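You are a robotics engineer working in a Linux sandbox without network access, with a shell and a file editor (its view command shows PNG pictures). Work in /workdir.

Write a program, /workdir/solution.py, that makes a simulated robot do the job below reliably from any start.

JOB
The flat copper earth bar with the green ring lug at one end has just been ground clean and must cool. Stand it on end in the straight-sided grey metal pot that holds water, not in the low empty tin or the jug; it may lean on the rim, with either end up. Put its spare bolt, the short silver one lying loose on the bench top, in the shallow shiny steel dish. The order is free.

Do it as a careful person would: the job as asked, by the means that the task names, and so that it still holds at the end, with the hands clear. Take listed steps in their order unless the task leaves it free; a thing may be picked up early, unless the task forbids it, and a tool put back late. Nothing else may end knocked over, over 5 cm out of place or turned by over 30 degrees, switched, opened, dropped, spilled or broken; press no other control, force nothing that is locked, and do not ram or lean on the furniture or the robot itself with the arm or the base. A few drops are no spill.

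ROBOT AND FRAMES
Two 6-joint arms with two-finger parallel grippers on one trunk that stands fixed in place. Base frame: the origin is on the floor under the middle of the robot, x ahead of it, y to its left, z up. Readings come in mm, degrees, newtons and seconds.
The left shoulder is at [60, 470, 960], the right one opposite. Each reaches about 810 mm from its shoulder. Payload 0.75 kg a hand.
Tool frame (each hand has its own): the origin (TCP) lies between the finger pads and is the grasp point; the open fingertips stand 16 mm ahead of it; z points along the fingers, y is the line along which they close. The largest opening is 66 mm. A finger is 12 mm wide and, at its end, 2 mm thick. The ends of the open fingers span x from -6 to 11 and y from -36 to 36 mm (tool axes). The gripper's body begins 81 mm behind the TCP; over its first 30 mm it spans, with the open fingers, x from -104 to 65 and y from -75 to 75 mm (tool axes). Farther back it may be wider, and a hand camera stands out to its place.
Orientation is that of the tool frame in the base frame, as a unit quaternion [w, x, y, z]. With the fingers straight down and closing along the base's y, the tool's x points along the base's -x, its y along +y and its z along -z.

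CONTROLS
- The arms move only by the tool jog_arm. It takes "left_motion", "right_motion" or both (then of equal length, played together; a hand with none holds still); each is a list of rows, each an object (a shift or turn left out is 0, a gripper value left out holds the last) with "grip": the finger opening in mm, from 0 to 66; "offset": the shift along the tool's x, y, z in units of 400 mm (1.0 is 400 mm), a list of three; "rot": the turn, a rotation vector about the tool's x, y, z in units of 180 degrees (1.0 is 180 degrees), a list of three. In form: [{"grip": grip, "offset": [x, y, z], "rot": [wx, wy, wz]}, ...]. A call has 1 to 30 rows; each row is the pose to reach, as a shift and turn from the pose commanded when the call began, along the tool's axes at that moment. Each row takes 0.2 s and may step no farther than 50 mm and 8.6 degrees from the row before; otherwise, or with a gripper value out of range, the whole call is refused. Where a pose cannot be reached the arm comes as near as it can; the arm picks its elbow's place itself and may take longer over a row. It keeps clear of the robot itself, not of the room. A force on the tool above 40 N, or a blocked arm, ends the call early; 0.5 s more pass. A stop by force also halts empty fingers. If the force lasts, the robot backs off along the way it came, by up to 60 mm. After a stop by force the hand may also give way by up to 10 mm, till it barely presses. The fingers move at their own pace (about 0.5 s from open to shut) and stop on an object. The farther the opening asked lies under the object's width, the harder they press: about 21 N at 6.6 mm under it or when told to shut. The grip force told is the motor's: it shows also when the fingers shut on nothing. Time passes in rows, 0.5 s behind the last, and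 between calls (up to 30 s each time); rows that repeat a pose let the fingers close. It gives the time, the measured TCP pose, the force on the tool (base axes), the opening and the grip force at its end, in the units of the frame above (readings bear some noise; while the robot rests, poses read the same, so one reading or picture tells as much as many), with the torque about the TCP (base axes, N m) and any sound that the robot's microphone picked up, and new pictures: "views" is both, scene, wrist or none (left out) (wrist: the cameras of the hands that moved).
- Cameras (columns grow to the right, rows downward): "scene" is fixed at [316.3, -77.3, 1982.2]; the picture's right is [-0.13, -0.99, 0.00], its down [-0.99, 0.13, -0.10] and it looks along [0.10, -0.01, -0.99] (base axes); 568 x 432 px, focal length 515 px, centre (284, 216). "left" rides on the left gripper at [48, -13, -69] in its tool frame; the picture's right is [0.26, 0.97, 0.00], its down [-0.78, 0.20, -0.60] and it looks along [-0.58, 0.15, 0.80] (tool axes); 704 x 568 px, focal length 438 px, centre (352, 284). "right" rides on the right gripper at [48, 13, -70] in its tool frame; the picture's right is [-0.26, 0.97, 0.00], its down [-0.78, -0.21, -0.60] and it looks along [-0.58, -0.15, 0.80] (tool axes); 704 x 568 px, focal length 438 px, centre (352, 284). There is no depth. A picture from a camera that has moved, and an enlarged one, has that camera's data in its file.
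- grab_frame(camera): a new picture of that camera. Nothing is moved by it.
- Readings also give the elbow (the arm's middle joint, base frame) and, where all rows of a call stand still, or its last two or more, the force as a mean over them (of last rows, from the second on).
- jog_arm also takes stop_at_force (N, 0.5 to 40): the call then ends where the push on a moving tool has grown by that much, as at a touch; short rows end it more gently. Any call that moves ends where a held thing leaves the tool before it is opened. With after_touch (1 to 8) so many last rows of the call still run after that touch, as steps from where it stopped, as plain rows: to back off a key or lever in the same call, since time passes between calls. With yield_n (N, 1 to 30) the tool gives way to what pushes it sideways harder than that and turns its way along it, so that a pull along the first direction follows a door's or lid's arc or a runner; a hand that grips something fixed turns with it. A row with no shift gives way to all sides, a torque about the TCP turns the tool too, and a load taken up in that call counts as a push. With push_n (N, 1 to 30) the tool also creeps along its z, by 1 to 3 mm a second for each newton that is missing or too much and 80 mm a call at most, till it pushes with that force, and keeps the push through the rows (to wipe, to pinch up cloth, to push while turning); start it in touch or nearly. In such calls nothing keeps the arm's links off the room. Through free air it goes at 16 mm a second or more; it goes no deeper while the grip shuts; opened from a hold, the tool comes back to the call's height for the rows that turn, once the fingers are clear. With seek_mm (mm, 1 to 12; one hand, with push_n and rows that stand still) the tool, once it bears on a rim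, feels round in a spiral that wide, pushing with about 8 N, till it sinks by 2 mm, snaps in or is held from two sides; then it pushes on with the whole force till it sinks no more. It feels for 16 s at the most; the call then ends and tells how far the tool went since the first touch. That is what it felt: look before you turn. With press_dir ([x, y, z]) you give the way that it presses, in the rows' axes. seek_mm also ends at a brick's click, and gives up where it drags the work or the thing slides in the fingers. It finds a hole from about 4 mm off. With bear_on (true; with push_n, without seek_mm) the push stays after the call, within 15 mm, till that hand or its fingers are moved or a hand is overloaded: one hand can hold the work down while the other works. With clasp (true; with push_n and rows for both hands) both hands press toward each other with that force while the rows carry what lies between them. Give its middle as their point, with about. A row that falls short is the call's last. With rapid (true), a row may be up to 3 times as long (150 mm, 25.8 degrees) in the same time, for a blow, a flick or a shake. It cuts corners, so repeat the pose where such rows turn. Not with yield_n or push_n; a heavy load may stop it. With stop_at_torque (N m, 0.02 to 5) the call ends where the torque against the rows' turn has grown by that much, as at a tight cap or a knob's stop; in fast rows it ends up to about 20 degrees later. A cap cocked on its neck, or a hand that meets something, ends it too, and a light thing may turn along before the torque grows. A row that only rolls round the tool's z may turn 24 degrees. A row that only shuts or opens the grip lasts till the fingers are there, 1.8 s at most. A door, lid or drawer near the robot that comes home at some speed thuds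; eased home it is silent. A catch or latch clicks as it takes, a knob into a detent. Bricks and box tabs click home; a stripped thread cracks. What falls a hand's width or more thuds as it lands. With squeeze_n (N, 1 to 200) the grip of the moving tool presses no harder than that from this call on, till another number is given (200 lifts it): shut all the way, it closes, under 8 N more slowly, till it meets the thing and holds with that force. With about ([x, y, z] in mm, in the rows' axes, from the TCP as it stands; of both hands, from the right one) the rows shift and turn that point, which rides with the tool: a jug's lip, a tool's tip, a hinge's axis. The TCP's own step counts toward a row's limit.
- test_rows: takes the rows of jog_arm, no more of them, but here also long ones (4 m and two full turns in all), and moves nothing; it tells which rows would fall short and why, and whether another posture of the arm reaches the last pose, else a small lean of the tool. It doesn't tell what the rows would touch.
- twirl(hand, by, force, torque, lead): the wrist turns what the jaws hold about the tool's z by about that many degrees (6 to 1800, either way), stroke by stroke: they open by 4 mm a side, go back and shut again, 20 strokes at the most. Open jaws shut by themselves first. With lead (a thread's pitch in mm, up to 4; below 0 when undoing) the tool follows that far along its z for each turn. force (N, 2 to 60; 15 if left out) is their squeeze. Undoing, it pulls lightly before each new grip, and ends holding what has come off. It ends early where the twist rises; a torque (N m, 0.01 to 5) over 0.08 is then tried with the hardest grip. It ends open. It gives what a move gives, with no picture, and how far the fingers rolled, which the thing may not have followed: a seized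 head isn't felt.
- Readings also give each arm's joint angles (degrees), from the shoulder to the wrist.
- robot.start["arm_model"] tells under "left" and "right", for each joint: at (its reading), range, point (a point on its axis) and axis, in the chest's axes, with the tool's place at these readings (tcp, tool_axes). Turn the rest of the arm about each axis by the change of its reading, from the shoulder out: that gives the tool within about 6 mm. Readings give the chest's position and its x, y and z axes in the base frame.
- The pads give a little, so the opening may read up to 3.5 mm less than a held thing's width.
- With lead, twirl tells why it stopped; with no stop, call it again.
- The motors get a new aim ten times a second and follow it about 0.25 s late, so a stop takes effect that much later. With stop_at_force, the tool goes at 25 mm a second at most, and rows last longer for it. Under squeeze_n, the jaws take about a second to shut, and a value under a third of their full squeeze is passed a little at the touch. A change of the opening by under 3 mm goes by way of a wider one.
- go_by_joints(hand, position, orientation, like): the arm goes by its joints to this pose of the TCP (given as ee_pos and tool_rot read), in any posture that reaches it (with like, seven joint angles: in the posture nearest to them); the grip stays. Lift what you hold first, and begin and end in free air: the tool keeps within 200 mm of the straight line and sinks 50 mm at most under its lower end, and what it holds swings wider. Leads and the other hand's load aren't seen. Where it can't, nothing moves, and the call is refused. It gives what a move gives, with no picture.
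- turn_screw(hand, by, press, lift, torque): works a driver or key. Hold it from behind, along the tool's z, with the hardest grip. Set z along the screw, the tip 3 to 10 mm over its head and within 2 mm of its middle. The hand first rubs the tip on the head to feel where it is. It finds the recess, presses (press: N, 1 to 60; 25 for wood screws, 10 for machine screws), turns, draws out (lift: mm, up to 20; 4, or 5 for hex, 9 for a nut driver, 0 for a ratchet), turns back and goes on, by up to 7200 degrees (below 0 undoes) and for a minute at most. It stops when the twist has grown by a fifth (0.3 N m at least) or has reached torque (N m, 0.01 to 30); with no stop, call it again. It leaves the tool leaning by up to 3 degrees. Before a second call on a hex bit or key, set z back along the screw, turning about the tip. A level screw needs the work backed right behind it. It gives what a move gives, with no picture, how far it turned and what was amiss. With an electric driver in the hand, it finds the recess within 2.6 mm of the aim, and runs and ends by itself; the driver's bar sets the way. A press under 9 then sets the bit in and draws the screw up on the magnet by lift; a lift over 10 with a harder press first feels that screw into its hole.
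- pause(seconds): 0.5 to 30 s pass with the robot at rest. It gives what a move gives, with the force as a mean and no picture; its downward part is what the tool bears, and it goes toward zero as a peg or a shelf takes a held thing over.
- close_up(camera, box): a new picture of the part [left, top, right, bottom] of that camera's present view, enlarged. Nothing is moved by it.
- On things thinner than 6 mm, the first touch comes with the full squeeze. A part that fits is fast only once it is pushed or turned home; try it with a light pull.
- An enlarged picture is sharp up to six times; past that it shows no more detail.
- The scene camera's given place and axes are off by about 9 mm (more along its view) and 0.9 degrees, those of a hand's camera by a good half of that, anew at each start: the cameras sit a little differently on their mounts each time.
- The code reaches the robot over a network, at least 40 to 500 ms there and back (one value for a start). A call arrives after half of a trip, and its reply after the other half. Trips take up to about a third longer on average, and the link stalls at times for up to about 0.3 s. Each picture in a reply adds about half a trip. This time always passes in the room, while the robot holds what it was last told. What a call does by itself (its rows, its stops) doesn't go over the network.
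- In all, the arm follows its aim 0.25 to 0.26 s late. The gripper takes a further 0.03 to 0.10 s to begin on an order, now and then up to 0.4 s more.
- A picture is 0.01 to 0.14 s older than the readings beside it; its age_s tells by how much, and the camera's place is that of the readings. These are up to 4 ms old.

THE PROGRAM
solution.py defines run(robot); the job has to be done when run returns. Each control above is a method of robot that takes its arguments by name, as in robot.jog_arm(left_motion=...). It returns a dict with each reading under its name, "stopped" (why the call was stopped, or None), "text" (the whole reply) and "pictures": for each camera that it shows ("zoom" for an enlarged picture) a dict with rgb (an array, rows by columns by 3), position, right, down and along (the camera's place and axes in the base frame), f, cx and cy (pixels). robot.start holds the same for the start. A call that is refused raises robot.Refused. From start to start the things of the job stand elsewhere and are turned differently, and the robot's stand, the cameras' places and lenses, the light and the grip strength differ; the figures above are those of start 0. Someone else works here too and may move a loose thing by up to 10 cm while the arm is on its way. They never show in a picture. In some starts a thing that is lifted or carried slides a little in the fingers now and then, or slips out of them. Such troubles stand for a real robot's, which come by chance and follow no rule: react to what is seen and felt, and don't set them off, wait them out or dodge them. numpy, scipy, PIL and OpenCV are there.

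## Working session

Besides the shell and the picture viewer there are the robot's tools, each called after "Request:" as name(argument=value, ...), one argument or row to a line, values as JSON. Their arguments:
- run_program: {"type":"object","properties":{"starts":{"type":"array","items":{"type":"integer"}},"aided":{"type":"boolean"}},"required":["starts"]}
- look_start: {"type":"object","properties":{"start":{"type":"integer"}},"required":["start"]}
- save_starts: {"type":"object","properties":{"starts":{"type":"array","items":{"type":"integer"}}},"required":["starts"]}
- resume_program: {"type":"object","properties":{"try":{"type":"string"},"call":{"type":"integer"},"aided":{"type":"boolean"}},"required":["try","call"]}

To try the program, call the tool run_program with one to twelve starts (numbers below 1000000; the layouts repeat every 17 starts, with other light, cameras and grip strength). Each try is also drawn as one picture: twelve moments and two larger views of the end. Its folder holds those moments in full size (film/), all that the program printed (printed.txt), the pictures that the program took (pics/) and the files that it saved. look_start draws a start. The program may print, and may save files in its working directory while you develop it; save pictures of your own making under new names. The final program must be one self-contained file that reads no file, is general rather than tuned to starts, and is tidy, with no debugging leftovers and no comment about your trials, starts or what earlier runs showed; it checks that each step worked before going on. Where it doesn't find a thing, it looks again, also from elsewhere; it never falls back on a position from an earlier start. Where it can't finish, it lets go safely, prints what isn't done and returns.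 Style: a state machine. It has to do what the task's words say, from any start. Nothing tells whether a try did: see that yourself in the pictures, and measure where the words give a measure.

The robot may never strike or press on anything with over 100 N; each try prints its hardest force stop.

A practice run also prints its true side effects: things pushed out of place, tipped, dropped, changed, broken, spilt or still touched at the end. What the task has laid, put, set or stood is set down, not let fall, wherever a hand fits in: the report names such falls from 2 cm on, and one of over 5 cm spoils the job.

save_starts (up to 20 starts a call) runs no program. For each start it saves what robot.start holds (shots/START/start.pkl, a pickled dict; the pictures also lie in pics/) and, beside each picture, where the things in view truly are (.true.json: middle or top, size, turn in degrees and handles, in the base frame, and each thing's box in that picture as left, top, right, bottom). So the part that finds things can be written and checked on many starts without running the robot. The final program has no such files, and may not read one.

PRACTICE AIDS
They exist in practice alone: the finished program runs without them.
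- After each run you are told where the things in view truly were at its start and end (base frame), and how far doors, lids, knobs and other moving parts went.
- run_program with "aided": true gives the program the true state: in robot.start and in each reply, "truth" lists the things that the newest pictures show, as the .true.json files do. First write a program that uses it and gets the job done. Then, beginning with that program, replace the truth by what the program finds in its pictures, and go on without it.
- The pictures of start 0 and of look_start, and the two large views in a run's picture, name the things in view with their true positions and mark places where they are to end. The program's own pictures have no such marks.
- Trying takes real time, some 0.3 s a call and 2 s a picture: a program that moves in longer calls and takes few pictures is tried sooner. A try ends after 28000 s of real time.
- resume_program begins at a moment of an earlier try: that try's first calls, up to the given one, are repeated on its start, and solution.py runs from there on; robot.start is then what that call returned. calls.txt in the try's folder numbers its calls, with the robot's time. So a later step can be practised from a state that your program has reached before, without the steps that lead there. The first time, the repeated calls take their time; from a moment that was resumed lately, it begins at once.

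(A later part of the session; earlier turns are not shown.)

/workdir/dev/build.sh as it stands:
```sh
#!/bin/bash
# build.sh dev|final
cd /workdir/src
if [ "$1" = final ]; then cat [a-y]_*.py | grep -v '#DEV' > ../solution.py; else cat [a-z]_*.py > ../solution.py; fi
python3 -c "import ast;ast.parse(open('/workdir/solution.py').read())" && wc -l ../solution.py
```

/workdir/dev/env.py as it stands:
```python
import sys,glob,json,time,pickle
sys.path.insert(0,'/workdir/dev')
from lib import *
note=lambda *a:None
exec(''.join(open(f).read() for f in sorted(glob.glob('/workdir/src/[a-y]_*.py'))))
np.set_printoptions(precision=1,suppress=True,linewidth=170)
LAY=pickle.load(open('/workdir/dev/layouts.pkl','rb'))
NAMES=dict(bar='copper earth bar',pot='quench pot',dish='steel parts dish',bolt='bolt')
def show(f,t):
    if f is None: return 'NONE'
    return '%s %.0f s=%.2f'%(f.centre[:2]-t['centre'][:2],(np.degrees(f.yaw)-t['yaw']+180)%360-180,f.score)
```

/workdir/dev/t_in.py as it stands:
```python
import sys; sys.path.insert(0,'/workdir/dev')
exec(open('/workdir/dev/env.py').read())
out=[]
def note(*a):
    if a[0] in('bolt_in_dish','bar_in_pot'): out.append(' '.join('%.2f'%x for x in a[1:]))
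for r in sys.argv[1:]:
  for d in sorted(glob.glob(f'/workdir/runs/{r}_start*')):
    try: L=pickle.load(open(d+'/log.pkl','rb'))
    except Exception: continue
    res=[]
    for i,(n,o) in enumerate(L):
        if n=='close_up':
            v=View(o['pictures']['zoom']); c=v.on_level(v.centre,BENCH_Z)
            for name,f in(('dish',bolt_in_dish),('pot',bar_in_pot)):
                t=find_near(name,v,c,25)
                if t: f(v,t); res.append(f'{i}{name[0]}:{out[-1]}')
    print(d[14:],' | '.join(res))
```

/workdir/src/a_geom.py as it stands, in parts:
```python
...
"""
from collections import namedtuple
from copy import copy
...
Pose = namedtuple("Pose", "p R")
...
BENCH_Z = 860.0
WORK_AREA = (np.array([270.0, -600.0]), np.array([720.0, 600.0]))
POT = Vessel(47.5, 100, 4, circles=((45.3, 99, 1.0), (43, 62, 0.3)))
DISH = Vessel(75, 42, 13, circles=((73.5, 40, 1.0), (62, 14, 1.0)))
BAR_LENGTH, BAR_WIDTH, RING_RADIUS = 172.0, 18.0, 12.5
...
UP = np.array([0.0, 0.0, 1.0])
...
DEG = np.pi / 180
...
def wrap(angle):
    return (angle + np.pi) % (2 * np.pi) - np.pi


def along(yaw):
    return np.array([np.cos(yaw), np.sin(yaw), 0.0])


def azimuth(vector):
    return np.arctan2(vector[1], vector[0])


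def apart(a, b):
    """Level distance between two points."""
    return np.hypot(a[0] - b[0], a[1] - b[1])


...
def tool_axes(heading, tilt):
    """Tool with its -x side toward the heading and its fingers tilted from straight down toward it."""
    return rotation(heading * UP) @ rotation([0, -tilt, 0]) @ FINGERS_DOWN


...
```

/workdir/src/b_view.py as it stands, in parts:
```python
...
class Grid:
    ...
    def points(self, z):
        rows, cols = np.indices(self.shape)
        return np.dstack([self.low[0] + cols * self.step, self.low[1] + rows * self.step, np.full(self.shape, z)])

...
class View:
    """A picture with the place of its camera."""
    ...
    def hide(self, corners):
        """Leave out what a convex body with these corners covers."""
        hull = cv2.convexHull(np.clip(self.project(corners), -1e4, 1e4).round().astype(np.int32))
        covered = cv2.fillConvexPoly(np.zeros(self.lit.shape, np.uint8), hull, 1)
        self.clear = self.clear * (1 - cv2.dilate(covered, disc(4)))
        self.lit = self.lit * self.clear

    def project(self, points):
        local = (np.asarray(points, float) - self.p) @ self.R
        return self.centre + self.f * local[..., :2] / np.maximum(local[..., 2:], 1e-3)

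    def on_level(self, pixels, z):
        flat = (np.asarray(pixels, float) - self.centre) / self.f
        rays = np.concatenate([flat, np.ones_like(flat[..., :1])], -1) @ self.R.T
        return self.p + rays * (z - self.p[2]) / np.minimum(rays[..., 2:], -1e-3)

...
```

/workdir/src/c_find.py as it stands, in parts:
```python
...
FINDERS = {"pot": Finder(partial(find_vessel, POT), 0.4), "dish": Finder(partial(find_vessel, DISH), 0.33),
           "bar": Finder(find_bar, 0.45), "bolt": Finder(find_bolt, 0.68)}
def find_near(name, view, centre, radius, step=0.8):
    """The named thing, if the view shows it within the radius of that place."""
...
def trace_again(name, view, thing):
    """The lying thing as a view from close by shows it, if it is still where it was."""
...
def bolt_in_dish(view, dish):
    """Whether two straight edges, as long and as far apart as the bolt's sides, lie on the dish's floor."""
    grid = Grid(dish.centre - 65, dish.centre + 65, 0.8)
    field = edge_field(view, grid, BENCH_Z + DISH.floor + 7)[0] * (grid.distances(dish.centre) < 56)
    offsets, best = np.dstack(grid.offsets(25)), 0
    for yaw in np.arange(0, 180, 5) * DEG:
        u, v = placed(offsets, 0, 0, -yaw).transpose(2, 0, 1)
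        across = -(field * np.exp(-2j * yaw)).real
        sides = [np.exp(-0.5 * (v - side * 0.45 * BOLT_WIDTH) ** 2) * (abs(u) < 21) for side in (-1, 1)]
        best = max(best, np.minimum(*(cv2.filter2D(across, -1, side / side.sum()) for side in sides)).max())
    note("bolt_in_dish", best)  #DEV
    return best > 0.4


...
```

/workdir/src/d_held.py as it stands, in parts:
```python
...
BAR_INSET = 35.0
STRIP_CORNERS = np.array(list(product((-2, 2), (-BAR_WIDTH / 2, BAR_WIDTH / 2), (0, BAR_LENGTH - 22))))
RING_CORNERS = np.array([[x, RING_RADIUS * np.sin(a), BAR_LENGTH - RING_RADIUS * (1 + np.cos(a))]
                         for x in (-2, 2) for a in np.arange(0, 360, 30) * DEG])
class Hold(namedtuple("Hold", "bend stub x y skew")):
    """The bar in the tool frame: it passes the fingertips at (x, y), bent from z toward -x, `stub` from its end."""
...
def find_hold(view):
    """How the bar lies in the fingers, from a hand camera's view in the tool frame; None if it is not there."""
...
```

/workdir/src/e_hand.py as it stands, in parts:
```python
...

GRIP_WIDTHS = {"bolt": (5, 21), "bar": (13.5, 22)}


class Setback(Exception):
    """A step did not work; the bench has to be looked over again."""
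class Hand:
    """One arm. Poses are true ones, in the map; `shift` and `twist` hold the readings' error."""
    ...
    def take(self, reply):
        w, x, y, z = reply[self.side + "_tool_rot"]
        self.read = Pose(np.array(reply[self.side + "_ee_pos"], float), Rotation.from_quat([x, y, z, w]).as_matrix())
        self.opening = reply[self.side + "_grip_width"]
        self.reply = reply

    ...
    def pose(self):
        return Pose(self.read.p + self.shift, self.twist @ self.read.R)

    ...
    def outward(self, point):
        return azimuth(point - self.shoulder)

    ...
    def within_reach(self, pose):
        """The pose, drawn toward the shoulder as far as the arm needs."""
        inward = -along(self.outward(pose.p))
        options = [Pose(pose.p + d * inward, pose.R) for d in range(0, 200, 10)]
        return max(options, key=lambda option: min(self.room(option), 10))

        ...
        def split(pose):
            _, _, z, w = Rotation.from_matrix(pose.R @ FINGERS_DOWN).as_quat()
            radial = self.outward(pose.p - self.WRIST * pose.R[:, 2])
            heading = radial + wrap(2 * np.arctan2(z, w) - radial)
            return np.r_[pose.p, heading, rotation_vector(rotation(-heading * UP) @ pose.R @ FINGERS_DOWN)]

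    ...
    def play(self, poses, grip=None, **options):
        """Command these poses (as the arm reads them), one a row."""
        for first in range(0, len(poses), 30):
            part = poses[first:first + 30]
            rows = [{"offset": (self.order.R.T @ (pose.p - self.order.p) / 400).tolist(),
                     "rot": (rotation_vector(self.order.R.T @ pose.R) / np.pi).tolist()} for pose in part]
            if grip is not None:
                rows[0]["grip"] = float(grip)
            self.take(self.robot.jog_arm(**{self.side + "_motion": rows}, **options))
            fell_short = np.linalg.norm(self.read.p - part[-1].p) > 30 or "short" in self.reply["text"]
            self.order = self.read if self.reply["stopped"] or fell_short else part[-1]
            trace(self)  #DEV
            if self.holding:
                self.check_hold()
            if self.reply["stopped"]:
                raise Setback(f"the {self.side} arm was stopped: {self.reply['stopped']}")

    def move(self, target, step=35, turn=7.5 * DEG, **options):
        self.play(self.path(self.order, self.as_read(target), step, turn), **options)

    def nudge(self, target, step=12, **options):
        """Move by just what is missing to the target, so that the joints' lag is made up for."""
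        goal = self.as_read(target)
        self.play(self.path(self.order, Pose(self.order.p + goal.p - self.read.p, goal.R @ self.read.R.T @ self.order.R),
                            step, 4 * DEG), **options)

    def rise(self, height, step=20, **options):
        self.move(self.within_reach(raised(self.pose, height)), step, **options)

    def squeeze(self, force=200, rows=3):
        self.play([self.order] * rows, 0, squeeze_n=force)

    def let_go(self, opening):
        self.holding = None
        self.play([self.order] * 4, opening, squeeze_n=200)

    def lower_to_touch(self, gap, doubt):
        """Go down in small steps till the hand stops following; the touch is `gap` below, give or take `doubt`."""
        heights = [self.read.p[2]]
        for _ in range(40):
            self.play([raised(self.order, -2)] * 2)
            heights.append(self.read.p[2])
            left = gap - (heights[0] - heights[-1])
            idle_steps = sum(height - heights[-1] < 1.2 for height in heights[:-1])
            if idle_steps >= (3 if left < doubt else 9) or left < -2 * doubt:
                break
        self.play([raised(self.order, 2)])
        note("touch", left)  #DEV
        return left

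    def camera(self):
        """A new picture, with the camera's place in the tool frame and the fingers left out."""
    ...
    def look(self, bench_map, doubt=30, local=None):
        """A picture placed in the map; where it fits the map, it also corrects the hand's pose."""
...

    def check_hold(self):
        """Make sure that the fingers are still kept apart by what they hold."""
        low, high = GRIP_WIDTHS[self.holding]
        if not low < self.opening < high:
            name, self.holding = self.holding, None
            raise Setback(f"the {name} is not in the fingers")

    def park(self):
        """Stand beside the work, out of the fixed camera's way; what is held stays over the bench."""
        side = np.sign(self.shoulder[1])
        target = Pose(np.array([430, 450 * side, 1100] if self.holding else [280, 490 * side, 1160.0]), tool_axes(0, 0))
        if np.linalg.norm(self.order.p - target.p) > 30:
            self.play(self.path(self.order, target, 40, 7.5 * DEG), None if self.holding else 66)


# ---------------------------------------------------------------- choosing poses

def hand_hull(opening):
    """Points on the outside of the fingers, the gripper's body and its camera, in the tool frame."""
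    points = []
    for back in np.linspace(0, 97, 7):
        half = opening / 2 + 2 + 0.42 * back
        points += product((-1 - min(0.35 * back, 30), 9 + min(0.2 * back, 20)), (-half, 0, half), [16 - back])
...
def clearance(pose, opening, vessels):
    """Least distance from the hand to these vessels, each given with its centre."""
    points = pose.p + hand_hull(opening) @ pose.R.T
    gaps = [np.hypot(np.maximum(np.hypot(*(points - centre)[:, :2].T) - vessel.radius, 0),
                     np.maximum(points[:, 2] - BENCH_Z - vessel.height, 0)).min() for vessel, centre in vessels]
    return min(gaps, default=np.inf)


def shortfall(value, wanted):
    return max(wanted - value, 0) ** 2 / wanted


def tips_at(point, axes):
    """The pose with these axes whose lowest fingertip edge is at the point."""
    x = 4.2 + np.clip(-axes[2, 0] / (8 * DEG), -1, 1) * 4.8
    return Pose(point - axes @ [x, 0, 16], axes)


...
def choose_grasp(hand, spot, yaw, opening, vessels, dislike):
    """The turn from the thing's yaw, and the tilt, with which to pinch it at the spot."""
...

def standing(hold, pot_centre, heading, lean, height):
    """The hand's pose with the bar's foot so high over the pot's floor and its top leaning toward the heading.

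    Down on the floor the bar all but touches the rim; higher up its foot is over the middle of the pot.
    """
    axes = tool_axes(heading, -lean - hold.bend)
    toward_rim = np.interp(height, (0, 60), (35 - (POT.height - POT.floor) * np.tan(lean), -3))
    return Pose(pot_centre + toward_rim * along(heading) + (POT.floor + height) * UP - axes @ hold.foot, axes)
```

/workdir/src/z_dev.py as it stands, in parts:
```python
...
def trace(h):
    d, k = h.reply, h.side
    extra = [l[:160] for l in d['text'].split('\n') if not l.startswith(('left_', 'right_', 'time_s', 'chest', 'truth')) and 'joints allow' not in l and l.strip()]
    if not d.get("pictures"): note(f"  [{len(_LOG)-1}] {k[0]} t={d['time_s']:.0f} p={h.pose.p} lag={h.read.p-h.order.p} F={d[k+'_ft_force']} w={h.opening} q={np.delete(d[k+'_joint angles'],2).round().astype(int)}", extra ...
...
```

```bash
cd /workdir/dev; sed -i "s/v.on_level(v.centre,BENCH_Z)/v.on_level(v.size\/2,BENCH_Z)/; s/if n=='close_up':/if n in('close_up','zoom') and isinstance(o,dict) and 'pictures' in o:/" t_in.py; python3 t_in.py 008 010 011
```

```text
008_start17 7p:0.00 0.26 | 8d:0.19
008_start18 7p:0.00 0.09 | 8d:0.20
008_start19 7p:0.00 0.28 | 8d:0.21
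008_start20 8d:0.25
008_start21 
008_start22 
008_start23 7p:0.00 0.00 | 8d:0.20
008_start24 7p:0.00 0.01 | 8d:0.23
008_start25 
010_start2 4p:0.00 0.25 | 5d:0.19 | 30p:0.00 0.25 | 31d:0.20 | 57p:0.00 0.25 | 58d:0.20 | 113p:216.00 0.00 | 114d:0.19
011_start26 4p:0.00 0.26 | 5d:0.21 | 45p:0.00 0.26 | 46d:0.77 | 105p:677.00 0.03 | 106d:0.78
011_start28 3p:0.00 0.00 | 4d:0.19 | 45p:0.00 0.00 | 46d:0.70 | 112p:808.00 0.00 | 113d:0.70
011_start32 3p:0.00 0.25 | 4d:0.24 | 56p:0.00 0.25 | 57d:0.76 | 131p:744.00 0.00 | 132d:0.76
```

```bash
cd /workdir; grep -n -B3 -A6 SETBACK runs/010_start2/trace.txt | cut -c1-200 | head -40; cd src; python3 - <<'E'
s=open('c_find.py').read()
s=s.replace('return best > 0.4\n','return best > 0.45\n')
open('c_find.py','w').write(s)

s=open('e_hand.py').read()
s=s.replace('''GRIP_WIDTHS = {"bolt": (5, 21), "bar": (13.5, 22)}


''','')
s=s.replace('''            self.take(self.robot.jog_arm(**{self.side + "_motion": rows}, **options))
''','''            try:
                self.take(self.robot.jog_arm(**{self.side + "_motion": rows}, **options))
            except self.robot.Refused as refusal:
                raise Setback(f"the {self.side} arm refused to move: {refusal}") from refusal
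''')
s=s.replace('''            if self.holding:
                self.check_hold()
''','''            if self.holding and self.opening < 1.5:
                lost, self.holding = self.holding, None
                raise Setback(f"the {lost} has slipped out of the fingers")
''')
a=s.index('    def check_hold'); b=s.index('    def park')
s=s[:a]+s[b:]
s=s.replace('[430, 450 * side, 1100]','[430, 450 * side, 1140]')
a=s.index('def standing(')
s=s[:a]+'''def standing(hold, pot_centre, heading, entry_lean, height):
    """The hand's pose with the bar's foot so high over the pot's floor and its top leaning toward the heading.

    High up the foot is over the middle of the pot; down on the floor the bar all but touches the rim.
    """
    lean = np.interp(height, (25, ENTRY_HEIGHT), (RESTING_LEAN, entry_lean))
    axes = tool_axes(heading, -lean - hold.bend)
    toward_rim = np.interp(height, (0, 75), (36 - (POT.height - POT.floor) * np.tan(RESTING_LEAN), -3))
    return Pose(pot_centre + toward_rim * along(heading) + (POT.floor + height) * UP - axes @ hold.foot, axes)


'''
s=s.replace('''# ---------------------------------------------------------------- choosing poses

''','''# ---------------------------------------------------------------- choosing poses

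ENTRY_HEIGHT = POT.height + 30
RESTING_LEAN = 10 * DEG


''')
s=s.replace('''        """Go down in small steps till the hand stops following; the touch is `gap` below, give or take `doubt`."""''','''        """Go down in small steps till the hand stops following; the touch is `gap` below, give or take `doubt`.

        Returns how much of the gap is left.
        """''')
s=s.replace("left < -2 * doubt:","left < -1.5 * doubt:")
open('e_hand.py','w').write(s)
E
cat > f_job.py <<'E'
# ---------------------------------------------------------------- the job

Piece = namedtuple("Piece", "target in_place opening widths")
PIECES = {"bolt": Piece("dish", bolt_in_dish, 28.0, (5, 21)), "bar": Piece("pot", bar_in_pot, 36.0, (13.5, 22))}
MOST_TRIES, MOST_SEARCHES, MOST_SETBACKS = 8, 3, 25
CARRY_Z = BENCH_Z + 280


class Job:
    """A state machine: each state is a method that returns the next state, or None at the end.

    survey -> pick_bolt -> place_bolt -> survey
    survey -> pick_bar -> turn_bar -> place_bar -> survey
    survey -> search, where the fixed camera misses something
    survey -> lay_down, where what is held cannot be put in its place
    any setback -> back_off -> survey
    """

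    def __init__(self, robot):
        self.robot = robot
        self.hands = [Hand(robot, "left"), Hand(robot, "right")]
        self.hand, self.name, self.source = self.hands[0], None, None
        self.scene, self.map, self.things = None, [], {}
        self.done = set()
        self.tries, self.searches = Counter(), Counter()
        self.setbacks = self.setbacks_at_pick = 0

    def run(self):
        state = self.survey
        while state and self.setbacks < MOST_SETBACKS:
            note("==", state.__name__)  #DEV
            try:
                state = state()
            except Setback as setback:
                print(f"{state.__name__}: {setback}")
                note("SETBACK", setback)  #DEV
                self.setbacks += 1
                state = self.back_off
        for name, piece in PIECES.items():
            print(f"The {name} is in the {piece.target}." if name in self.done else
                  f"NOT DONE: the {name} is not seen in the {piece.target}.")

    # -------- looking and deciding

    def close_up(self, centre):
        """An enlarged picture of the fixed camera; it also sharpens the map there."""
        scene = self.scene
        half = 150 * scene.f / ((centre - scene.p) @ scene.R[:, 2]) * scene.size / scene.size[1]
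        middle = np.clip(scene.project(centre), half, scene.size - half)
        box = np.r_[middle - half, middle + half].round().astype(int).tolist()
        self.map.append(View(self.robot.close_up(camera="scene", box=box)["pictures"]["zoom"]))
        return self.map[-1]

    def locate(self, name):
        search, least = FINDERS[name]
        for rough in search(self.scene, *WORK_AREA, 1.8)[:3]:
            if rough.score > 0.75 * least:
                thing = find_near(name, self.close_up(rough.centre), rough.centre, 25)
                if thing:
                    return thing
        return None

    def vessels(self):
        return [(vessel, self.things[name].centre) for name, vessel in (("pot", POT), ("dish", DISH))
                if self.things[name]]

    def missing(self):
        needed = [PIECES[self.name].target] + ([] if self.hand.holding else [self.name])
        return [name for name in needed if not self.things[name]]

    def survey(self):
        """Look the bench over with the fixed camera, check what is in place and choose the next piece."""
        for hand in self.hands:
            hand.park()
        self.scene = View(self.robot.grab_frame(camera="scene")["pictures"]["scene"])
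        self.map, self.things = [self.scene], dict.fromkeys(FINDERS)
        for name, piece in PIECES.items():
            target = self.things[piece.target] = self.locate(piece.target)
            if self.hand.holding == name:
                continue
            if target and self.tries[name] and piece.in_place(self.map[-1], target):
                self.done.add(name)
                continue
            self.things[name] = self.locate(name)
            if self.things[name]:
                self.done.discard(name)
        waiting = [name for name in PIECES if name not in self.done
                   and self.tries[name] < MOST_TRIES and self.searches[name] < MOST_SEARCHES]
        if self.hand.holding:
            if self.name not in waiting or self.setbacks - self.setbacks_at_pick > 3:
                return self.lay_down
        elif waiting:
            self.name = min(waiting, key=lambda name: self.searches[name])
        else:
            return None
        return self.search if self.missing() else self.next_step()

    def next_step(self):
        if self.hand.holding:
            return self.place_bolt if self.name == "bolt" else self.turn_bar
        self.tries[self.name] += 1
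        return self.pick_bolt if self.name == "bolt" else self.pick_bar

    def search(self):
        """Look for what is missing from close by, with the camera of each free hand."""
        piece = PIECES[self.name]
        for hand in (hand for hand in self.hands if not hand.holding):
            for y, tilt in product((440, 270, 90), (-10 * DEG, 15 * DEG)):
                spot = np.array([400, y * np.sign(hand.shoulder[1]), BENCH_Z + 230])
                hand.move(hand.within_reach(Pose(spot, tool_axes(0, tilt))))
                view = hand.look(self.map, 70)
                middle = view.on_level(view.size * [0.5, 0.3], BENCH_Z)
                for name in self.missing():
                    self.things[name] = find_near(name, view, middle, 170, 1.2)
                target = self.things[piece.target]
                if target and self.tries[self.name] and not self.hand.holding and piece.in_place(view, target):
                    self.done.add(self.name)
                    return self.survey
                if not self.missing():
                    hand.park()
                    return self.next_step()
            hand.park()
        self.searches[self.name] += 1
        print(f"search: the {' and the '.join(self.missing())} cannot be found")
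        return self.survey

    def back_off(self):
        for hand in self.hands:
            height = (CARRY_Z if hand.holding == "bar" else BENCH_Z + 190) - hand.pose.p[2]
            if height > 20:
                hand.rise(height)
        return self.survey

    # -------- picking up

    def pinch(self, offset, dislike):
        """Bring the open fingers down round the lying piece, `offset` from its middle, and shut them."""
        name, piece, thing = self.name, PIECES[self.name], self.things[self.name]
        stops = thing.centre, self.things[piece.target].centre
        hand = self.hand = min(self.hands, key=lambda hand: max(apart(hand.shoulder, stop) for stop in stops))

        def spot():
            return thing.centre + offset * along(thing.yaw)

        def above(height):
            return tips_at(spot() + height * UP, tool_axes(heading, grasp.tilt))

        grasp = choose_grasp(hand, spot(), thing.yaw, piece.opening, self.vessels(), dislike)
        heading = thing.yaw + grasp.turn
        note("grasp", np.degrees(grasp), hand.room(above(0)), clearance(above(0), piece.opening, self.vessels()))  #DEV
        overhead = thing.centre - (55 if name == "bar" else 10) * along(heading) + 170 * UP
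        hand.move(hand.within_reach(Pose(overhead, tool_axes(heading, 0))))
        view = hand.look(self.map, 70)
        self.map.insert(0, view)
        thing = find_near(name, view, thing.centre, 20)
        if thing:
            hand.move(above(45), 20, grip=piece.opening)
        for height in (16, 6, 6):
            thing = thing and trace_again(name, hand.look(self.map), thing)
            if not thing:
                raise Setback(f"the {name} is not where it was")
            if height > 6 or np.linalg.norm(hand.pose.p - above(height).p) > 5:
                hand.nudge(above(height))
        note("miss", hand.pose.p - above(6).p)  #DEV
        if hand.lower_to_touch(hand.pose.p[2] - above(0).p[2], 5) > 8:
            raise Setback(f"the fingers do not get down beside the {name}")
        hand.squeeze()
        if not piece.widths[0] < hand.opening < piece.widths[1]:
            hand.let_go(piece.opening)
            raise Setback(f"the fingers have not shut on the {name}")
        hand.holding = name
        self.source, self.setbacks_at_pick = (spot(), thing.yaw, grasp), self.setbacks

    def pick_bolt(self):
        self.pinch(3.5, lambda grasp: abs(grasp.tilt / DEG - 10) / 2)
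        self.hand.rise(100)
        return self.place_bolt

    def pick_bar(self):
        """Pinch the bar's edges near its plain end, so lightly that it swings upright as it is lifted."""
        def dislike(grasp):
            facing_ring = np.cos(grasp.turn) > 0
            return abs(grasp.tilt / DEG - 10) / 2 if facing_ring else 20 + abs(grasp.tilt / DEG + 10) / 2

        self.pinch(BAR_INSET - BAR_LENGTH / 2, dislike)
        self.hand.squeeze(5)
        self.hand.rise(175, 10)
        self.hand.squeeze()
        self.hand.rise(CARRY_Z - self.hand.pose.p[2])
        return self.turn_bar

    # -------- putting in place

    def find_target(self, view, step):
        """The target vessel as a hand's view shows it."""
        name = PIECES[self.name].target
        found = find_near(name, view, self.things[name].centre, 30, step)
        if not found:
            raise Setback(f"the {name} is not where it was")
        return found

    def confirm(self, target):
        """Note the piece as done if the hand's camera shows it in its vessel."""
        if PIECES[self.name].in_place(self.hand.look(self.map, 50), target):
            self.done.add(self.name)

    def place_bolt(self):
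        hand, dish, opening = self.hand, self.things["dish"], PIECES["bolt"].opening
        radial = hand.outward(dish.centre)
        others = [entry for entry in self.vessels() if entry[0] is POT]

        def above(height, turn, tilt):
            return tips_at(dish.centre + (DISH.floor + height) * UP, tool_axes(radial + turn, tilt))

        def cost(way):
            return (abs(way[1] / DEG - 10) + 5 * abs(way[0]) + shortfall(hand.room(above(60, *way)), 40)
                    + 5 * shortfall(clearance(above(0, *way), opening, others), 30))

        way = min(product(np.arange(-60, 61, 20) * DEG, np.arange(0, 41, 10) * DEG), key=cost)
        note("place", np.degrees(way))  #DEV
        overhead = hand.within_reach(Pose(dish.centre - 25 * along(radial) + 135 * UP, tool_axes(radial, 0)))
        hand.move(overhead, 25)
        dish = self.find_target(hand.look(self.map, 50), 1.2)
        hand.move(above(45, *way), 20)
        find_near("dish", hand.look(self.map), dish.centre, 30, 1.2)  #DEV
        hand.nudge(above(12, *way))
        if hand.lower_to_touch(hand.pose.p[2] - above(0, *way).p[2], 10) > 15:
            raise Setback("the bolt does not get down to the floor of the dish")
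        hand.let_go(opening)
        hand.rise(60)
        hand.move(overhead, 25)
        self.confirm(dish)
        return self.survey

    def look_past_bar(self):
        """A picture in the map with the held bar left out, and how that lies in the fingers."""
        local = self.hand.camera()
        hold = find_hold(local)
        if not hold:
            raise Setback("the bar is not seen in the fingers")
        for corners in (STRIP_CORNERS, RING_CORNERS):
            local.hide(hold.points(corners))
        return self.hand.look(self.map, 50, local), hold

    def choose_stance(self, bend):
        """The heading with which to bring the bar into the pot, and its lean at the entry."""
        hand, pot = self.hand, self.things["pot"]
        hold = Hold(bend, BAR_INSET, 5, 0, 0)
        turned = wrap(azimuth(-hand.pose.R[:, 0]) - hand.outward(hand.pose.p))

        def cost(stance):
            turn, lean = stance
            room = min(hand.room(standing(hold, pot.centre, hand.outward(pot.centre) + turn, lean, height))
                       for height in (0, 75, ENTRY_HEIGHT))
            return abs(lean / DEG - 16) + shortfall(room, 50) + 5 * abs(turn - turned)

        turns = np.outer([-1, 1], np.arange(130, 161, 10)).ravel() * DEG
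        return min(product(turns, np.arange(12, 33, 4) * DEG), key=cost)

    def turn_bar(self):
        """Turn the hand so that its camera looks down past the bar, and let the bar hang down there."""
        hand = self.hand
        turn, _ = self.choose_stance(15 * DEG)
        spot = np.r_[hand.pose.p[:2], CARRY_Z]
        hand.move(hand.within_reach(Pose(spot, tool_axes(hand.outward(spot) + turn, -35 * DEG))), 20, 6 * DEG)
        for force in (5, 3, 2):
            if self.look_past_bar()[1].bend > 5 * DEG:
                break
            hand.squeeze(force, 6)
            hand.squeeze()
        return self.place_bar

    def place_bar(self):
        hand, pot = self.hand, self.things["pot"]

        def above(height):
            return standing(hold, pot.centre, hand.outward(pot.centre) + turn, lean, height)

        _, hold = self.look_past_bar()
        turn, lean = self.choose_stance(hold.bend)
        note("place", np.degrees([turn, lean]))  #DEV
        hand.move(above(ENTRY_HEIGHT), 20)
        view, hold = self.look_past_bar()
        pot = self.find_target(view, 1.0)
        for height in (75, 25):
            hand.nudge(above(height))
            view, hold = self.look_past_bar()
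            find_near("pot", view, pot.centre, 30, 1.0)  #DEV
        hand.nudge(above(10))
        if hand.lower_to_touch(hand.pose.p[2] - above(0).p[2], 5) > 12:
            raise Setback("the bar does not get down to the floor of the pot")
        note("miss", hand.pose.p - above(0).p)  #DEV
        hand.camera()  #DEV
        hand.let_go(PIECES["bar"].opening)
        hand.move(hand.within_reach(Pose(hand.pose.p - 60 * hand.pose.R[:, 2] + 50 * UP, hand.pose.R)), 15)
        self.confirm(pot)
        return self.survey

    def lay_down(self):
        """Put what is held back where it lay; the bar is stood on its ring and swung down about it."""
        hand, (spot, yaw, grasp) = self.hand, self.source
        length = BAR_LENGTH - BAR_INSET if self.name == "bar" else 0
        hanging_tilt = grasp.tilt if np.cos(grasp.turn) > 0 or not length else -40 * DEG

        def swung(lean, height):
            point = spot + length * ((1 - np.sin(lean)) * along(yaw) + np.cos(lean) * UP) + height * UP
            tilt = np.interp(lean, (30 * DEG, 60 * DEG), (hanging_tilt, grasp.tilt))
            return tips_at(point, tool_axes(yaw + grasp.turn, tilt))

        hand.move(hand.within_reach(swung(30 * DEG, 130)), 25)
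        hand.look(self.map, 50)
        hand.move(swung(30 * DEG, 20), 15)
        hand.squeeze(5)
        for lean in np.arange(45, 91, 15) * DEG:
            hand.move(swung(lean, 10), 10)
        hand.look(self.map)
        hand.lower_to_touch(hand.pose.p[2] - swung(90 * DEG, 0).p[2], 10)
        hand.let_go(PIECES[self.name].opening)
        return self.back_off


def run(robot):
    Job(robot).run()


E
sed -i 's/^from collections import namedtuple/from collections import Counter, namedtuple/' a_geom.py
cat > /workdir/dev/sum.py <<'E'
import sys,glob,re
for r in sys.argv[1:]:
  for d in sorted(glob.glob(f'/workdir/runs/{r}*'),key=lambda d:int(d.split('start')[1])):
    print('####',d[14:]); out=[]
    try: T=open(d+'/trace.txt').read().split('\n')
    except Exception: print('no trace'); continue
    for l in T:
        l=re.sub(r'np.float(32|64)','',l); l=re.sub(' +',' ',l).replace('[ ','[')
        if l.startswith('=='): out.append('\n'+l[3:]+':')
        elif l.startswith('hold'): w=l.replace('[','').replace(']','').split(); out.append('h%.0f/%.0f/%.0f'%tuple(map(float,w[1:4])))
        elif l.startswith('find'):
            m=re.findall(r', (\d\.\d+)\)',l); out.append(l.split()[1]+'='+(m[0] if m else '-'))
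        elif l.startswith('again'): out.append('a'+l.split()[-1])
        elif re.match(r'SETBACK|grasp|place|touch|miss|Trace|\w*Error|cpu|bolt_in|bar_in',l): out.append(l[:150])
        elif 'UNSURE' in l: out.append('UNSURE')
        elif re.search(r"\] \['",l) and ' pic ' not in l: out.append(l.split()[0]+'!'+l[l.index("['"):][:110])
        elif "(' bar'" in l and 'zoom' not in l:
            m=re.search(r"\(' bar', \[[^]]*\], ([^,]*), ([^,]*), \[([^,]*),",l); out.append('<%s %.0f>'%(m[2],float(m[3])))
    print(' '.join(out).strip())
E
/workdir/dev/build.sh dev
```

```text
1153 ../solution.py
```

Request:
run_program(
  starts=[2,34,35,37,38,39],
  aided=true,
)

```text
start 2: the program ran to its end; ended at 179 s after 103 calls; force stops 0; side effects: none; picture: runs/012_start2/film.png
truly, at the start (base frame, mm): copper earth bar middle [486.0, 226.0, 862.0], turned 2.0 degrees; quench pot middle [549.0, 103.0, 910.0], turned -175.0 degrees; bolt middle [482.0, -366.0, 868.0], turned 81.0 degrees; steel parts dish middle [470.0, -163.0, 881.0], turned -37.0 degrees
truly, at the end (base frame, mm): copper earth bar middle [540.0, 115.0, 930.0], turned -63.0 degrees; quench pot middle [549.0, 103.0, 910.0], turned -175.0 degrees; bolt middle [471.0, -176.0, 882.0], turned -145.0 degrees; steel parts dish middle [470.0, -163.0, 881.0], turned -37.0 degrees; vice jaw middle [358.0, -585.0, 930.0], slid to 0.0 (shut 0.0, open 80.0); vice screw bar middle [283.0, -585.0, 906.0], turned to 0.0 degrees (shut 0.0, open 200.0)
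truly, parts that move: vice jaw slides from 0 (shut) to 80 (open) mm: 0 at the start, 0 to 0 on the way, 0 at the end; vice screw bar turns from 0 (shut) to 200 (open) degrees: 0 at the start, 0 to 0 on the way, 0 at the end; rag drawer slides from 0 (shut) to 320 (open) mm: 0 at the start, 0 to 0 on the way, 0 at the end; tool drawer slides from 0 (shut) to 320 (open) mm: 0 at the start, 0 to 0 on the way, 0 at the end
The bolt is in the dish.
The bar is in the pot.

start 34: the program ran to its end; ended at 168 s after 96 calls; force stops 0; side effects: none; picture: runs/012_start34/film.png
truly, at the start (base frame, mm): copper earth bar middle [446.0, 260.0, 862.0], turned -99.0 degrees; quench pot middle [419.0, 110.0, 910.0], turned 179.0 degrees; bolt middle [558.0, -374.0, 868.0], turned -58.0 degrees; steel parts dish middle [450.0, -179.0, 881.0], turned 133.0 degrees
truly, at the end (base frame, mm): copper earth bar middle [404.0, 110.0, 931.0], turned 8.0 degrees; quench pot middle [420.0, 110.0, 910.0], turned 179.0 degrees; bolt middle [447.0, -195.0, 882.0], turned -140.0 degrees; steel parts dish middle [450.0, -179.0, 881.0], turned 133.0 degrees; vice jaw middle [358.0, -585.0, 930.0], slid to 0.0 (shut 0.0, open 80.0); vice screw bar middle [283.0, -585.0, 906.0], turned to 0.0 degrees (shut 0.0, open 200.0)
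truly, parts that move: vice jaw slides from 0 (shut) to 80 (open) mm: 0 at the start, 0 to 0 on the way, 0 at the end; vice screw bar turns from 0 (shut) to 200 (open) degrees: 0 at the start, 0 to 0 on the way, 0 at the end; rag drawer slides from 0 (shut) to 320 (open) mm: 0 at the start, 0 to 0 on the way, 0 at the end; tool drawer slides from 0 (shut) to 320 (open) mm: 0 at the start, 0 to 0 on the way, 0 at the end; grinder drawer slides from 0 (shut) to 320 (open) mm: 0 at the start, 0 to 0 on the way, 0 at the end
The bolt is in the dish.
The bar is in the pot.

start 35: the program ran to its end; ended at 173 s after 104 calls; force stops 0; side effects: none; picture: runs/012_start35/film.png
truly, at the start (base frame, mm): copper earth bar middle [564.0, 330.0, 862.0], turned -16.0 degrees; quench pot middle [562.0, 137.0, 910.0], turned -164.0 degrees; bolt middle [442.0, -196.0, 868.0], turned 171.0 degrees; steel parts dish middle [508.0, -70.0, 881.0], turned -27.0 degrees; tool rest middle [379.0, 861.0, 966.0], slid to 0.0 (shut 0.0, open 16.0); stone cover middle [475.0, 817.0, 975.0], turned to 0.0 degrees (shut 0.0, open 85.0); stone cover catch middle [524.0, 814.0, 1052.0], turned to 0.0 degrees (shut 0.0, open 90.0); grinding wheel middle [469.0, 847.0, 975.0], turned to 0.0 degrees (shut 0.0, open 360.0)
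truly, at the end (base frame, mm): copper earth bar middle [526.0, 146.0, 948.0], turned -9.0 degrees; quench pot middle [562.0, 137.0, 910.0], turned -164.0 degrees; bolt middle [507.0, -72.0, 882.0], turned -138.0 degrees; steel parts dish middle [508.0, -70.0, 881.0], turned -27.0 degrees; vice screw bar middle [333.0, -535.0, 906.0], turned to 0.0 degrees (shut 0.0, open 200.0); vice jaw middle [408.0, -535.0, 930.0], slid to 0.0 (shut 0.0, open 80.0); stone cover catch middle [524.0, 814.0, 1052.0], turned to 0.0 degrees (shut 0.0, open 90.0); stone cover middle [475.0, 817.0, 975.0], turned to 0.0 degrees (shut 0.0, open 85.0); tool rest middle [379.0, 861.0, 966.0], slid to 0.0 (shut 0.0, open 16.0); grinding wheel middle [469.0, 847.0, 975.0], turned to 0.0 degrees (shut 0.0, open 360.0)
truly, parts that move: tool rest slides from 0 (shut) to 16 (open) mm: 0 at the start, 0 to 0 on the way, 0 at the end; stone cover turns from 0 (shut) to 85 (open) degrees: 0 at the start, 0 to 0 on the way, 0 at the end; stone cover catch turns from 0 (shut) to 90 (open) degrees: 0 at the start, 0 to 0 on the way, 0 at the end; grinding wheel turns from 0 (shut) to 360 (open) degrees: 0 at the start, 0 to 0 on the way, 0 at the end; vice screw bar turns from 0 (shut) to 200 (open) degrees: 0 at the start, 0 to 0 on the way, 0 at the end; vice jaw slides from 0 (shut) to 80 (open) mm: 0 at the start, 0 to 0 on the way, 0 at the end; rag drawer slides from 0 (shut) to 320 (open) mm: 0 at the start, 0 to 0 on the way, 0 at the end; tool drawer slides from 0 (shut) to 320 (open) mm: 0 at the start, 0 to 0 on the way, 0 at the end
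turn_bar: the left arm refused to move: row 1 steps farther than a row can; nothing moved
The bolt is in the dish.
The bar is in the pot.

start 37: the program ran to its end; ended at 162 s after 101 calls; force stops 0; side effects: none; picture: runs/012_start37/film.png
truly, at the start (base frame, mm): copper earth bar middle [482.0, 346.0, 862.0], turned -81.0 degrees; quench pot middle [431.0, 102.0, 910.0], turned -115.0 degrees; bolt middle [454.0, -349.0, 868.0], turned 175.0 degrees; steel parts dish middle [502.0, -61.0, 881.0], turned 167.0 degrees
truly, at the end (base frame, mm): copper earth bar middle [391.0, 100.0, 950.0], turned 23.0 degrees; quench pot middle [431.0, 102.0, 910.0], turned -115.0 degrees; bolt middle [502.0, -64.0, 882.0], turned -139.0 degrees; steel parts dish middle [502.0, -61.0, 881.0], turned 166.0 degrees; vice jaw middle [358.0, -585.0, 930.0], slid to 0.0 (shut 0.0, open 80.0); vice screw bar middle [283.0, -585.0, 906.0], turned to 0.0 degrees (shut 0.0, open 200.0)
truly, parts that move: vice jaw slides from 0 (shut) to 80 (open) mm: 0 at the start, 0 to 0 on the way, 0 at the end; vice screw bar turns from 0 (shut) to 200 (open) degrees: 0 at the start, 0 to 0 on the way, 0 at the end; rag drawer slides from 0 (shut) to 320 (open) mm: 0 at the start, 0 to 0 on the way, 0 at the end; tool drawer slides from 0 (shut) to 320 (open) mm: 0 at the start, 0 to 0 on the way, 0 at the end; grinder drawer slides from 0 (shut) to 320 (open) mm: 0 at the start, 0 to 0 on the way, 0 at the end; jack release valve turns from 0 (shut) to 180 (open) degrees: 0 at the start, 0 to 0 on the way, 0 at the end; jack pump lever turns from -8 (shut) to 40 (open) degrees: -0 at the start, -0 to -0 on the way, -0 at the end
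The bolt is in the dish.
The bar is in the pot.

start 38: the program ran to its end; ended at 223 s after 106 calls; force stops 0; side effects: none; picture: runs/012_start38/film.png
truly, at the start (base frame, mm): copper earth bar middle [418.0, 295.0, 862.0], turned 62.0 degrees; quench pot middle [346.0, 72.0, 910.0], turned -86.0 degrees; bolt middle [434.0, -267.0, 868.0], turned 110.0 degrees; steel parts dish middle [373.0, -125.0, 881.0], turned 176.0 degrees; tool drawer middle [483.0, 87.0, 753.0], slid to 0.0 (shut 0.0, open 320.0)
truly, at the end (base frame, mm): copper earth bar middle [347.0, 86.0, 930.0], turned -101.0 degrees; quench pot middle [346.0, 71.0, 910.0], turned -86.0 degrees; bolt middle [374.0, -121.0, 882.0], turned 49.0 degrees; steel parts dish middle [373.0, -125.0, 881.0], turned 176.0 degrees; vice jaw middle [307.0, -585.0, 930.0], slid to 0.0 (shut 0.0, open 80.0); vice screw bar middle [233.0, -585.0, 906.0], turned to 0.0 degrees (shut 0.0, open 200.0)
truly, parts that move: tool drawer slides from 0 (shut) to 320 (open) mm: 0 at the start, 0 to 0 on the way, 0 at the end; vice jaw slides from 0 (shut) to 80 (open) mm: 0 at the start, 0 to 0 on the way, 0 at the end; vice screw bar turns from 0 (shut) to 200 (open) degrees: 0 at the start, 0 to 0 on the way, 0 at the end; rag drawer slides from 0 (shut) to 320 (open) mm: 0 at the start, 0 to 0 on the way, 0 at the end
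pick_bolt: the bolt is not where it was
The bolt is in the dish.
The bar is in the pot.

start 39: the program ran to its end; ended at 161 s after 97 calls; force stops 0; side effects: none; picture: runs/012_start39/film.png
truly, at the start (base frame, mm): copper earth bar middle [473.0, 347.0, 862.0], turned -128.0 degrees; quench pot middle [396.0, 110.0, 910.0], turned -6.0 degrees; bolt middle [418.0, -252.0, 868.0], turned -169.0 degrees; steel parts dish middle [447.0, -136.0, 881.0], turned 95.0 degrees
truly, at the end (base frame, mm): copper earth bar middle [381.0, 109.0, 930.0], turned 9.0 degrees; quench pot middle [396.0, 110.0, 910.0], turned -6.0 degrees; bolt middle [489.0, -63.0, 882.0], turned -137.0 degrees; steel parts dish middle [493.0, -61.0, 881.0], turned 95.0 degrees; vice jaw middle [358.0, -635.0, 930.0], slid to 0.0 (shut 0.0, open 80.0); vice screw bar middle [283.0, -635.0, 906.0], turned to 0.0 degrees (shut 0.0, open 200.0)
truly, parts that move: vice screw bar turns from 0 (shut) to 200 (open) degrees: 0 at the start, 0 to 0 on the way, 0 at the end; rag drawer slides from 0 (shut) to 320 (open) mm: 0 at the start, 0 to 0 on the way, 0 at the end; tool drawer slides from 0 (shut) to 320 (open) mm: 0 at the start, 0 to 0 on the way, 0 at the end; grinder drawer slides from 0 (shut) to 320 (open) mm: 0 at the start, 0 to 0 on the way, 0 at the end; jack release valve turns from 0 (shut) to 180 (open) degrees: 0 at the start, 0 to 0 on the way, 0 at the end; jack pump lever turns from -8 (shut) to 40 (open) degrees: -0 at the start, -0 to -0 on the way, -0 at the end; vice jaw slides from 0 (shut) to 80 (open) mm: 0 at the start, 0 to 0 on the way, 0 at the end
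place_bolt: the dish is not where it was
The bolt is in the dish.
The bar is in the pot.
```

```bash
cd /workdir; python3 dev/sum.py 012
```

```text
#### 012_start2
survey: dish=0.68 bolt=0.93 pot=0.82 bar=0.81 
pick_bolt: grasp [0. 10.] 125.26 57.63 bolt=0.98 a0.92 a0.9 a0.9 miss [-0.4 1.1 0.9] touch 1.35 
place_bolt: place [0. 10.] dish=0.36 UNSURE dish=0.24 touch -9.53 UNSURE bolt_in_dish 0.59 
survey: dish=0.68 bolt_in_dish 0.86 pot=0.81 bar=0.81 
pick_bar: grasp [0. 20.] 87.12 31.67 bar=0.81 a0.81 a0.72 a0.79 miss [-1.6 -1.6 0.1] touch 0.76 
turn_bar: <112 1007> h13/28/10 
place_bar: <112 1007> h13/28/11 place [160. 24.] <112 996> h15/28/10 pot=0.77 <106 942> h15/27/10 pot=0.77 <100 896> h17/29/10 pot=0.76 touch -4.37 miss [2.5 -5.9 -4.5] <100 864> <131 864> bar_in_pot 468 0.0 
survey: <131 864> dish=0.68 bolt_in_dish 0.86 pot=0.67 bar_in_pot 617 0.0 cpu 56.91
#### 012_start34
survey: dish=0.68 bolt=0.95 pot=0.79 bar=0.84 
pick_bolt: grasp [0. 10.] 97.6 85.76 bolt=0.75 a0.65 a0.86 a0.82 miss [0.3 -2.6 -3.6] touch 1.09 
place_bolt: place [0. 10.] dish=0.39 dish=0.52 touch 0.15 bolt_in_dish 0.74 
survey: dish=0.68 bolt_in_dish 0.79 pot=0.79 bar=0.84 
pick_bar: grasp [0. 10.] 127.59 63.67 bar=0.64 a0.82 a0.84 a0.85 miss [1.1 2.4 -0.1] touch 2.37 
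turn_bar: <100 972> h23/8/7 
place_bar: <100 972> h23/13/8 place [-130. 16.] <106 1012> h23/29/8 pot=0.8 <104 941> h23/30/8 pot=0.78 <101 894> h23/29/8 pot=0.76 touch -2.73 miss [5.5 -0.2 -2.7] <100 864> <130 864> bar_in_pot 460 0.0 
survey: <130 864> dish=0.68 bolt_in_dish 0.79 pot=0.67 bar_in_pot 642 0.0 cpu 54.4
#### 012_start35
survey: dish=0.61 bolt=0.93 pot=0.69 bar=0.8 
pick_bolt: grasp [0. 10.] 103.82 24.05 bolt=0.96 a0.95 a0.92 a0.9 miss [-1.4 -0.8 -2.2] touch 0.4 
place_bolt: place [0. 20.] dish=0.6 dish=0.45 touch 1.2 bolt_in_dish 0.68 
survey: dish=0.62 bolt_in_dish 0.83 pot=0.69 bar=0.8 
pick_bar: grasp [0. 10.] 115.28 61.65 bar=0.85 a0.81 a0.79 a0.81 miss [0.4 0.3 0.6] touch 0.02 
turn_bar: [81]!['left hand out of reach, approached as far as the arm can: row 6 (row 6: joint 5 at its end (1 is at the shou SETBACK the left arm refused to move: row 1 steps farther than a row can; nothing moved 
back_off: 
survey: <66 990> dish=0.62 bolt_in_dish 0.83 pot=0.69 
turn_bar: <100 995> h25/29/10 
place_bar: <100 995> h25/28/10 place [-160. 16.] <105 994> h25/28/10 pot=0.72 <103 958> h25/29/10 pot=0.7 <100 900> h25/31/10 pot=0.7 touch -7.02 miss [4.2 -0.6 -7. ] <99 864> <104 864> bar_in_pot 216 0.0 
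survey: <104 864> dish=0.62 bolt_in_dish 0.83 pot=0.6 bar_in_pot 462 0.0 cpu 55.81
#### 012_start37
survey: dish=0.73 bolt=0.94 pot=0.83 bar=0.79 
pick_bolt: grasp [0. 10.] 106.8 152.49 bolt=0.92 a0.81 a0.84 a0.83 miss [-0.6 -0.8 -0.2] touch 1.64 
place_bolt: place [0. 20.] dish=0.6 dish=0.34 touch 4.7 bolt_in_dish 0.82 
survey: dish=0.73 bolt_in_dish 0.81 pot=0.83 bar=0.79 
pick_bar: grasp [0. 10.] 131.43 148.48 bar=0.8 a0.81 a0.81 a0.8 miss [-0.5 -0.8 -2.6] touch 3.08 
turn_bar: <97 987> h21/34/12 
place_bar: <97 987> h21/21/12 place [-140. 16.] <100 997> h21/30/13 pot=0.72 <97 938> h21/31/13 pot=0.8 <94 888> h21/34/13 pot=0.7 touch 5.06 miss [9.6 -0.8 5.1] <92 864> <94 864> bar_in_pot 242 0.03 
survey: <94 864> dish=0.73 bolt_in_dish 0.81 pot=0.76 bar_in_pot 208 0.0 cpu 45.15
#### 012_start38
survey: dish=0.76 bolt=0.94 pot=0.78 bar=0.81 
pick_bolt: grasp [180. 10.] 133.68 61.71 bolt=0.77 a0.04 SETBACK the bolt is not where it was 
back_off: 
survey: dish=0.76 bolt_in_dish 0.21 bolt=0.95 pot=0.78 bar=0.82 
pick_bolt: grasp [180. 10.] 130.91 52.55 bolt=0.95 a0.95 a0.91 a0.9 miss [0.5 -0.3 0.5] touch 1.44 
place_bolt: place [0. 10.] dish=0.77 dish=0.59 touch 1.29 bolt_in_dish 0.62 
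survey: dish=0.76 bolt_in_dish 0.86 pot=0.78 bar=0.81 
pick_bar: grasp [0. 10.] 138.81 54.04 bar=0.77 a0.79 a0.8 a0.79 miss [-1.5 -1.4 -0.1] touch 1.83 
turn_bar: <108 990> h18/28/9 
place_bar: <108 990> h18/28/9 place [130. 16.] <105 997> h19/28/9 pot=0.77 <104 950> h19/28/9 pot=0.77 <101 893> h22/30/8 pot=0.79 touch -6.09 miss [0.2 -4.8 -6.2] <103 864> <131 864> bar_in_pot 446 0.0 
survey: <131 864> dish=0.76 bolt_in_dish 0.86 pot=0.68 bar_in_pot 495 0.03 cpu 66.29
#### 012_start39
survey: dish=0.72 bolt=0.97 pot=0.79 bar=0.82 
pick_bolt: grasp [0. 30.] 33.76 15.29 bolt=0.97 a0.62 a0.84 a0.82 miss [-0.4 -0.7 -1.7] touch 2.4 
place_bolt: place [0. 10.] dish=0.11 SETBACK the dish is not where it was 
back_off: 
survey: dish=0.77 pot=0.79 bar=0.82 
place_bolt: place [0. 20.] dish=0.53 dish=0.44 touch 6.92 bolt_in_dish 0.7 
survey: dish=0.77 bolt_in_dish 0.82 pot=0.79 bar=0.82 
pick_bar: grasp [0. 10.] 116.2 145.18 bar=0.82 a0.84 a0.83 a0.83 miss [0.6 -0.5 -0.2] touch 2.54 
turn_bar: <100 979> h22/29/8 
place_bar: <100 979> h22/29/8 place [-130. 16.] <104 995> h23/29/8 pot=0.8 <103 946> h23/29/8 pot=0.8 <100 892> h23/30/7 pot=0.79 touch -2.7 miss [6.7 -1.3 -2.6] <100 864> <131 864> bar_in_pot 487 0.0 
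survey: <131 864> dish=0.77 bolt_in_dish 0.82 pot=0.66 bar_in_pot 613 0.01 cpu 50.28
```

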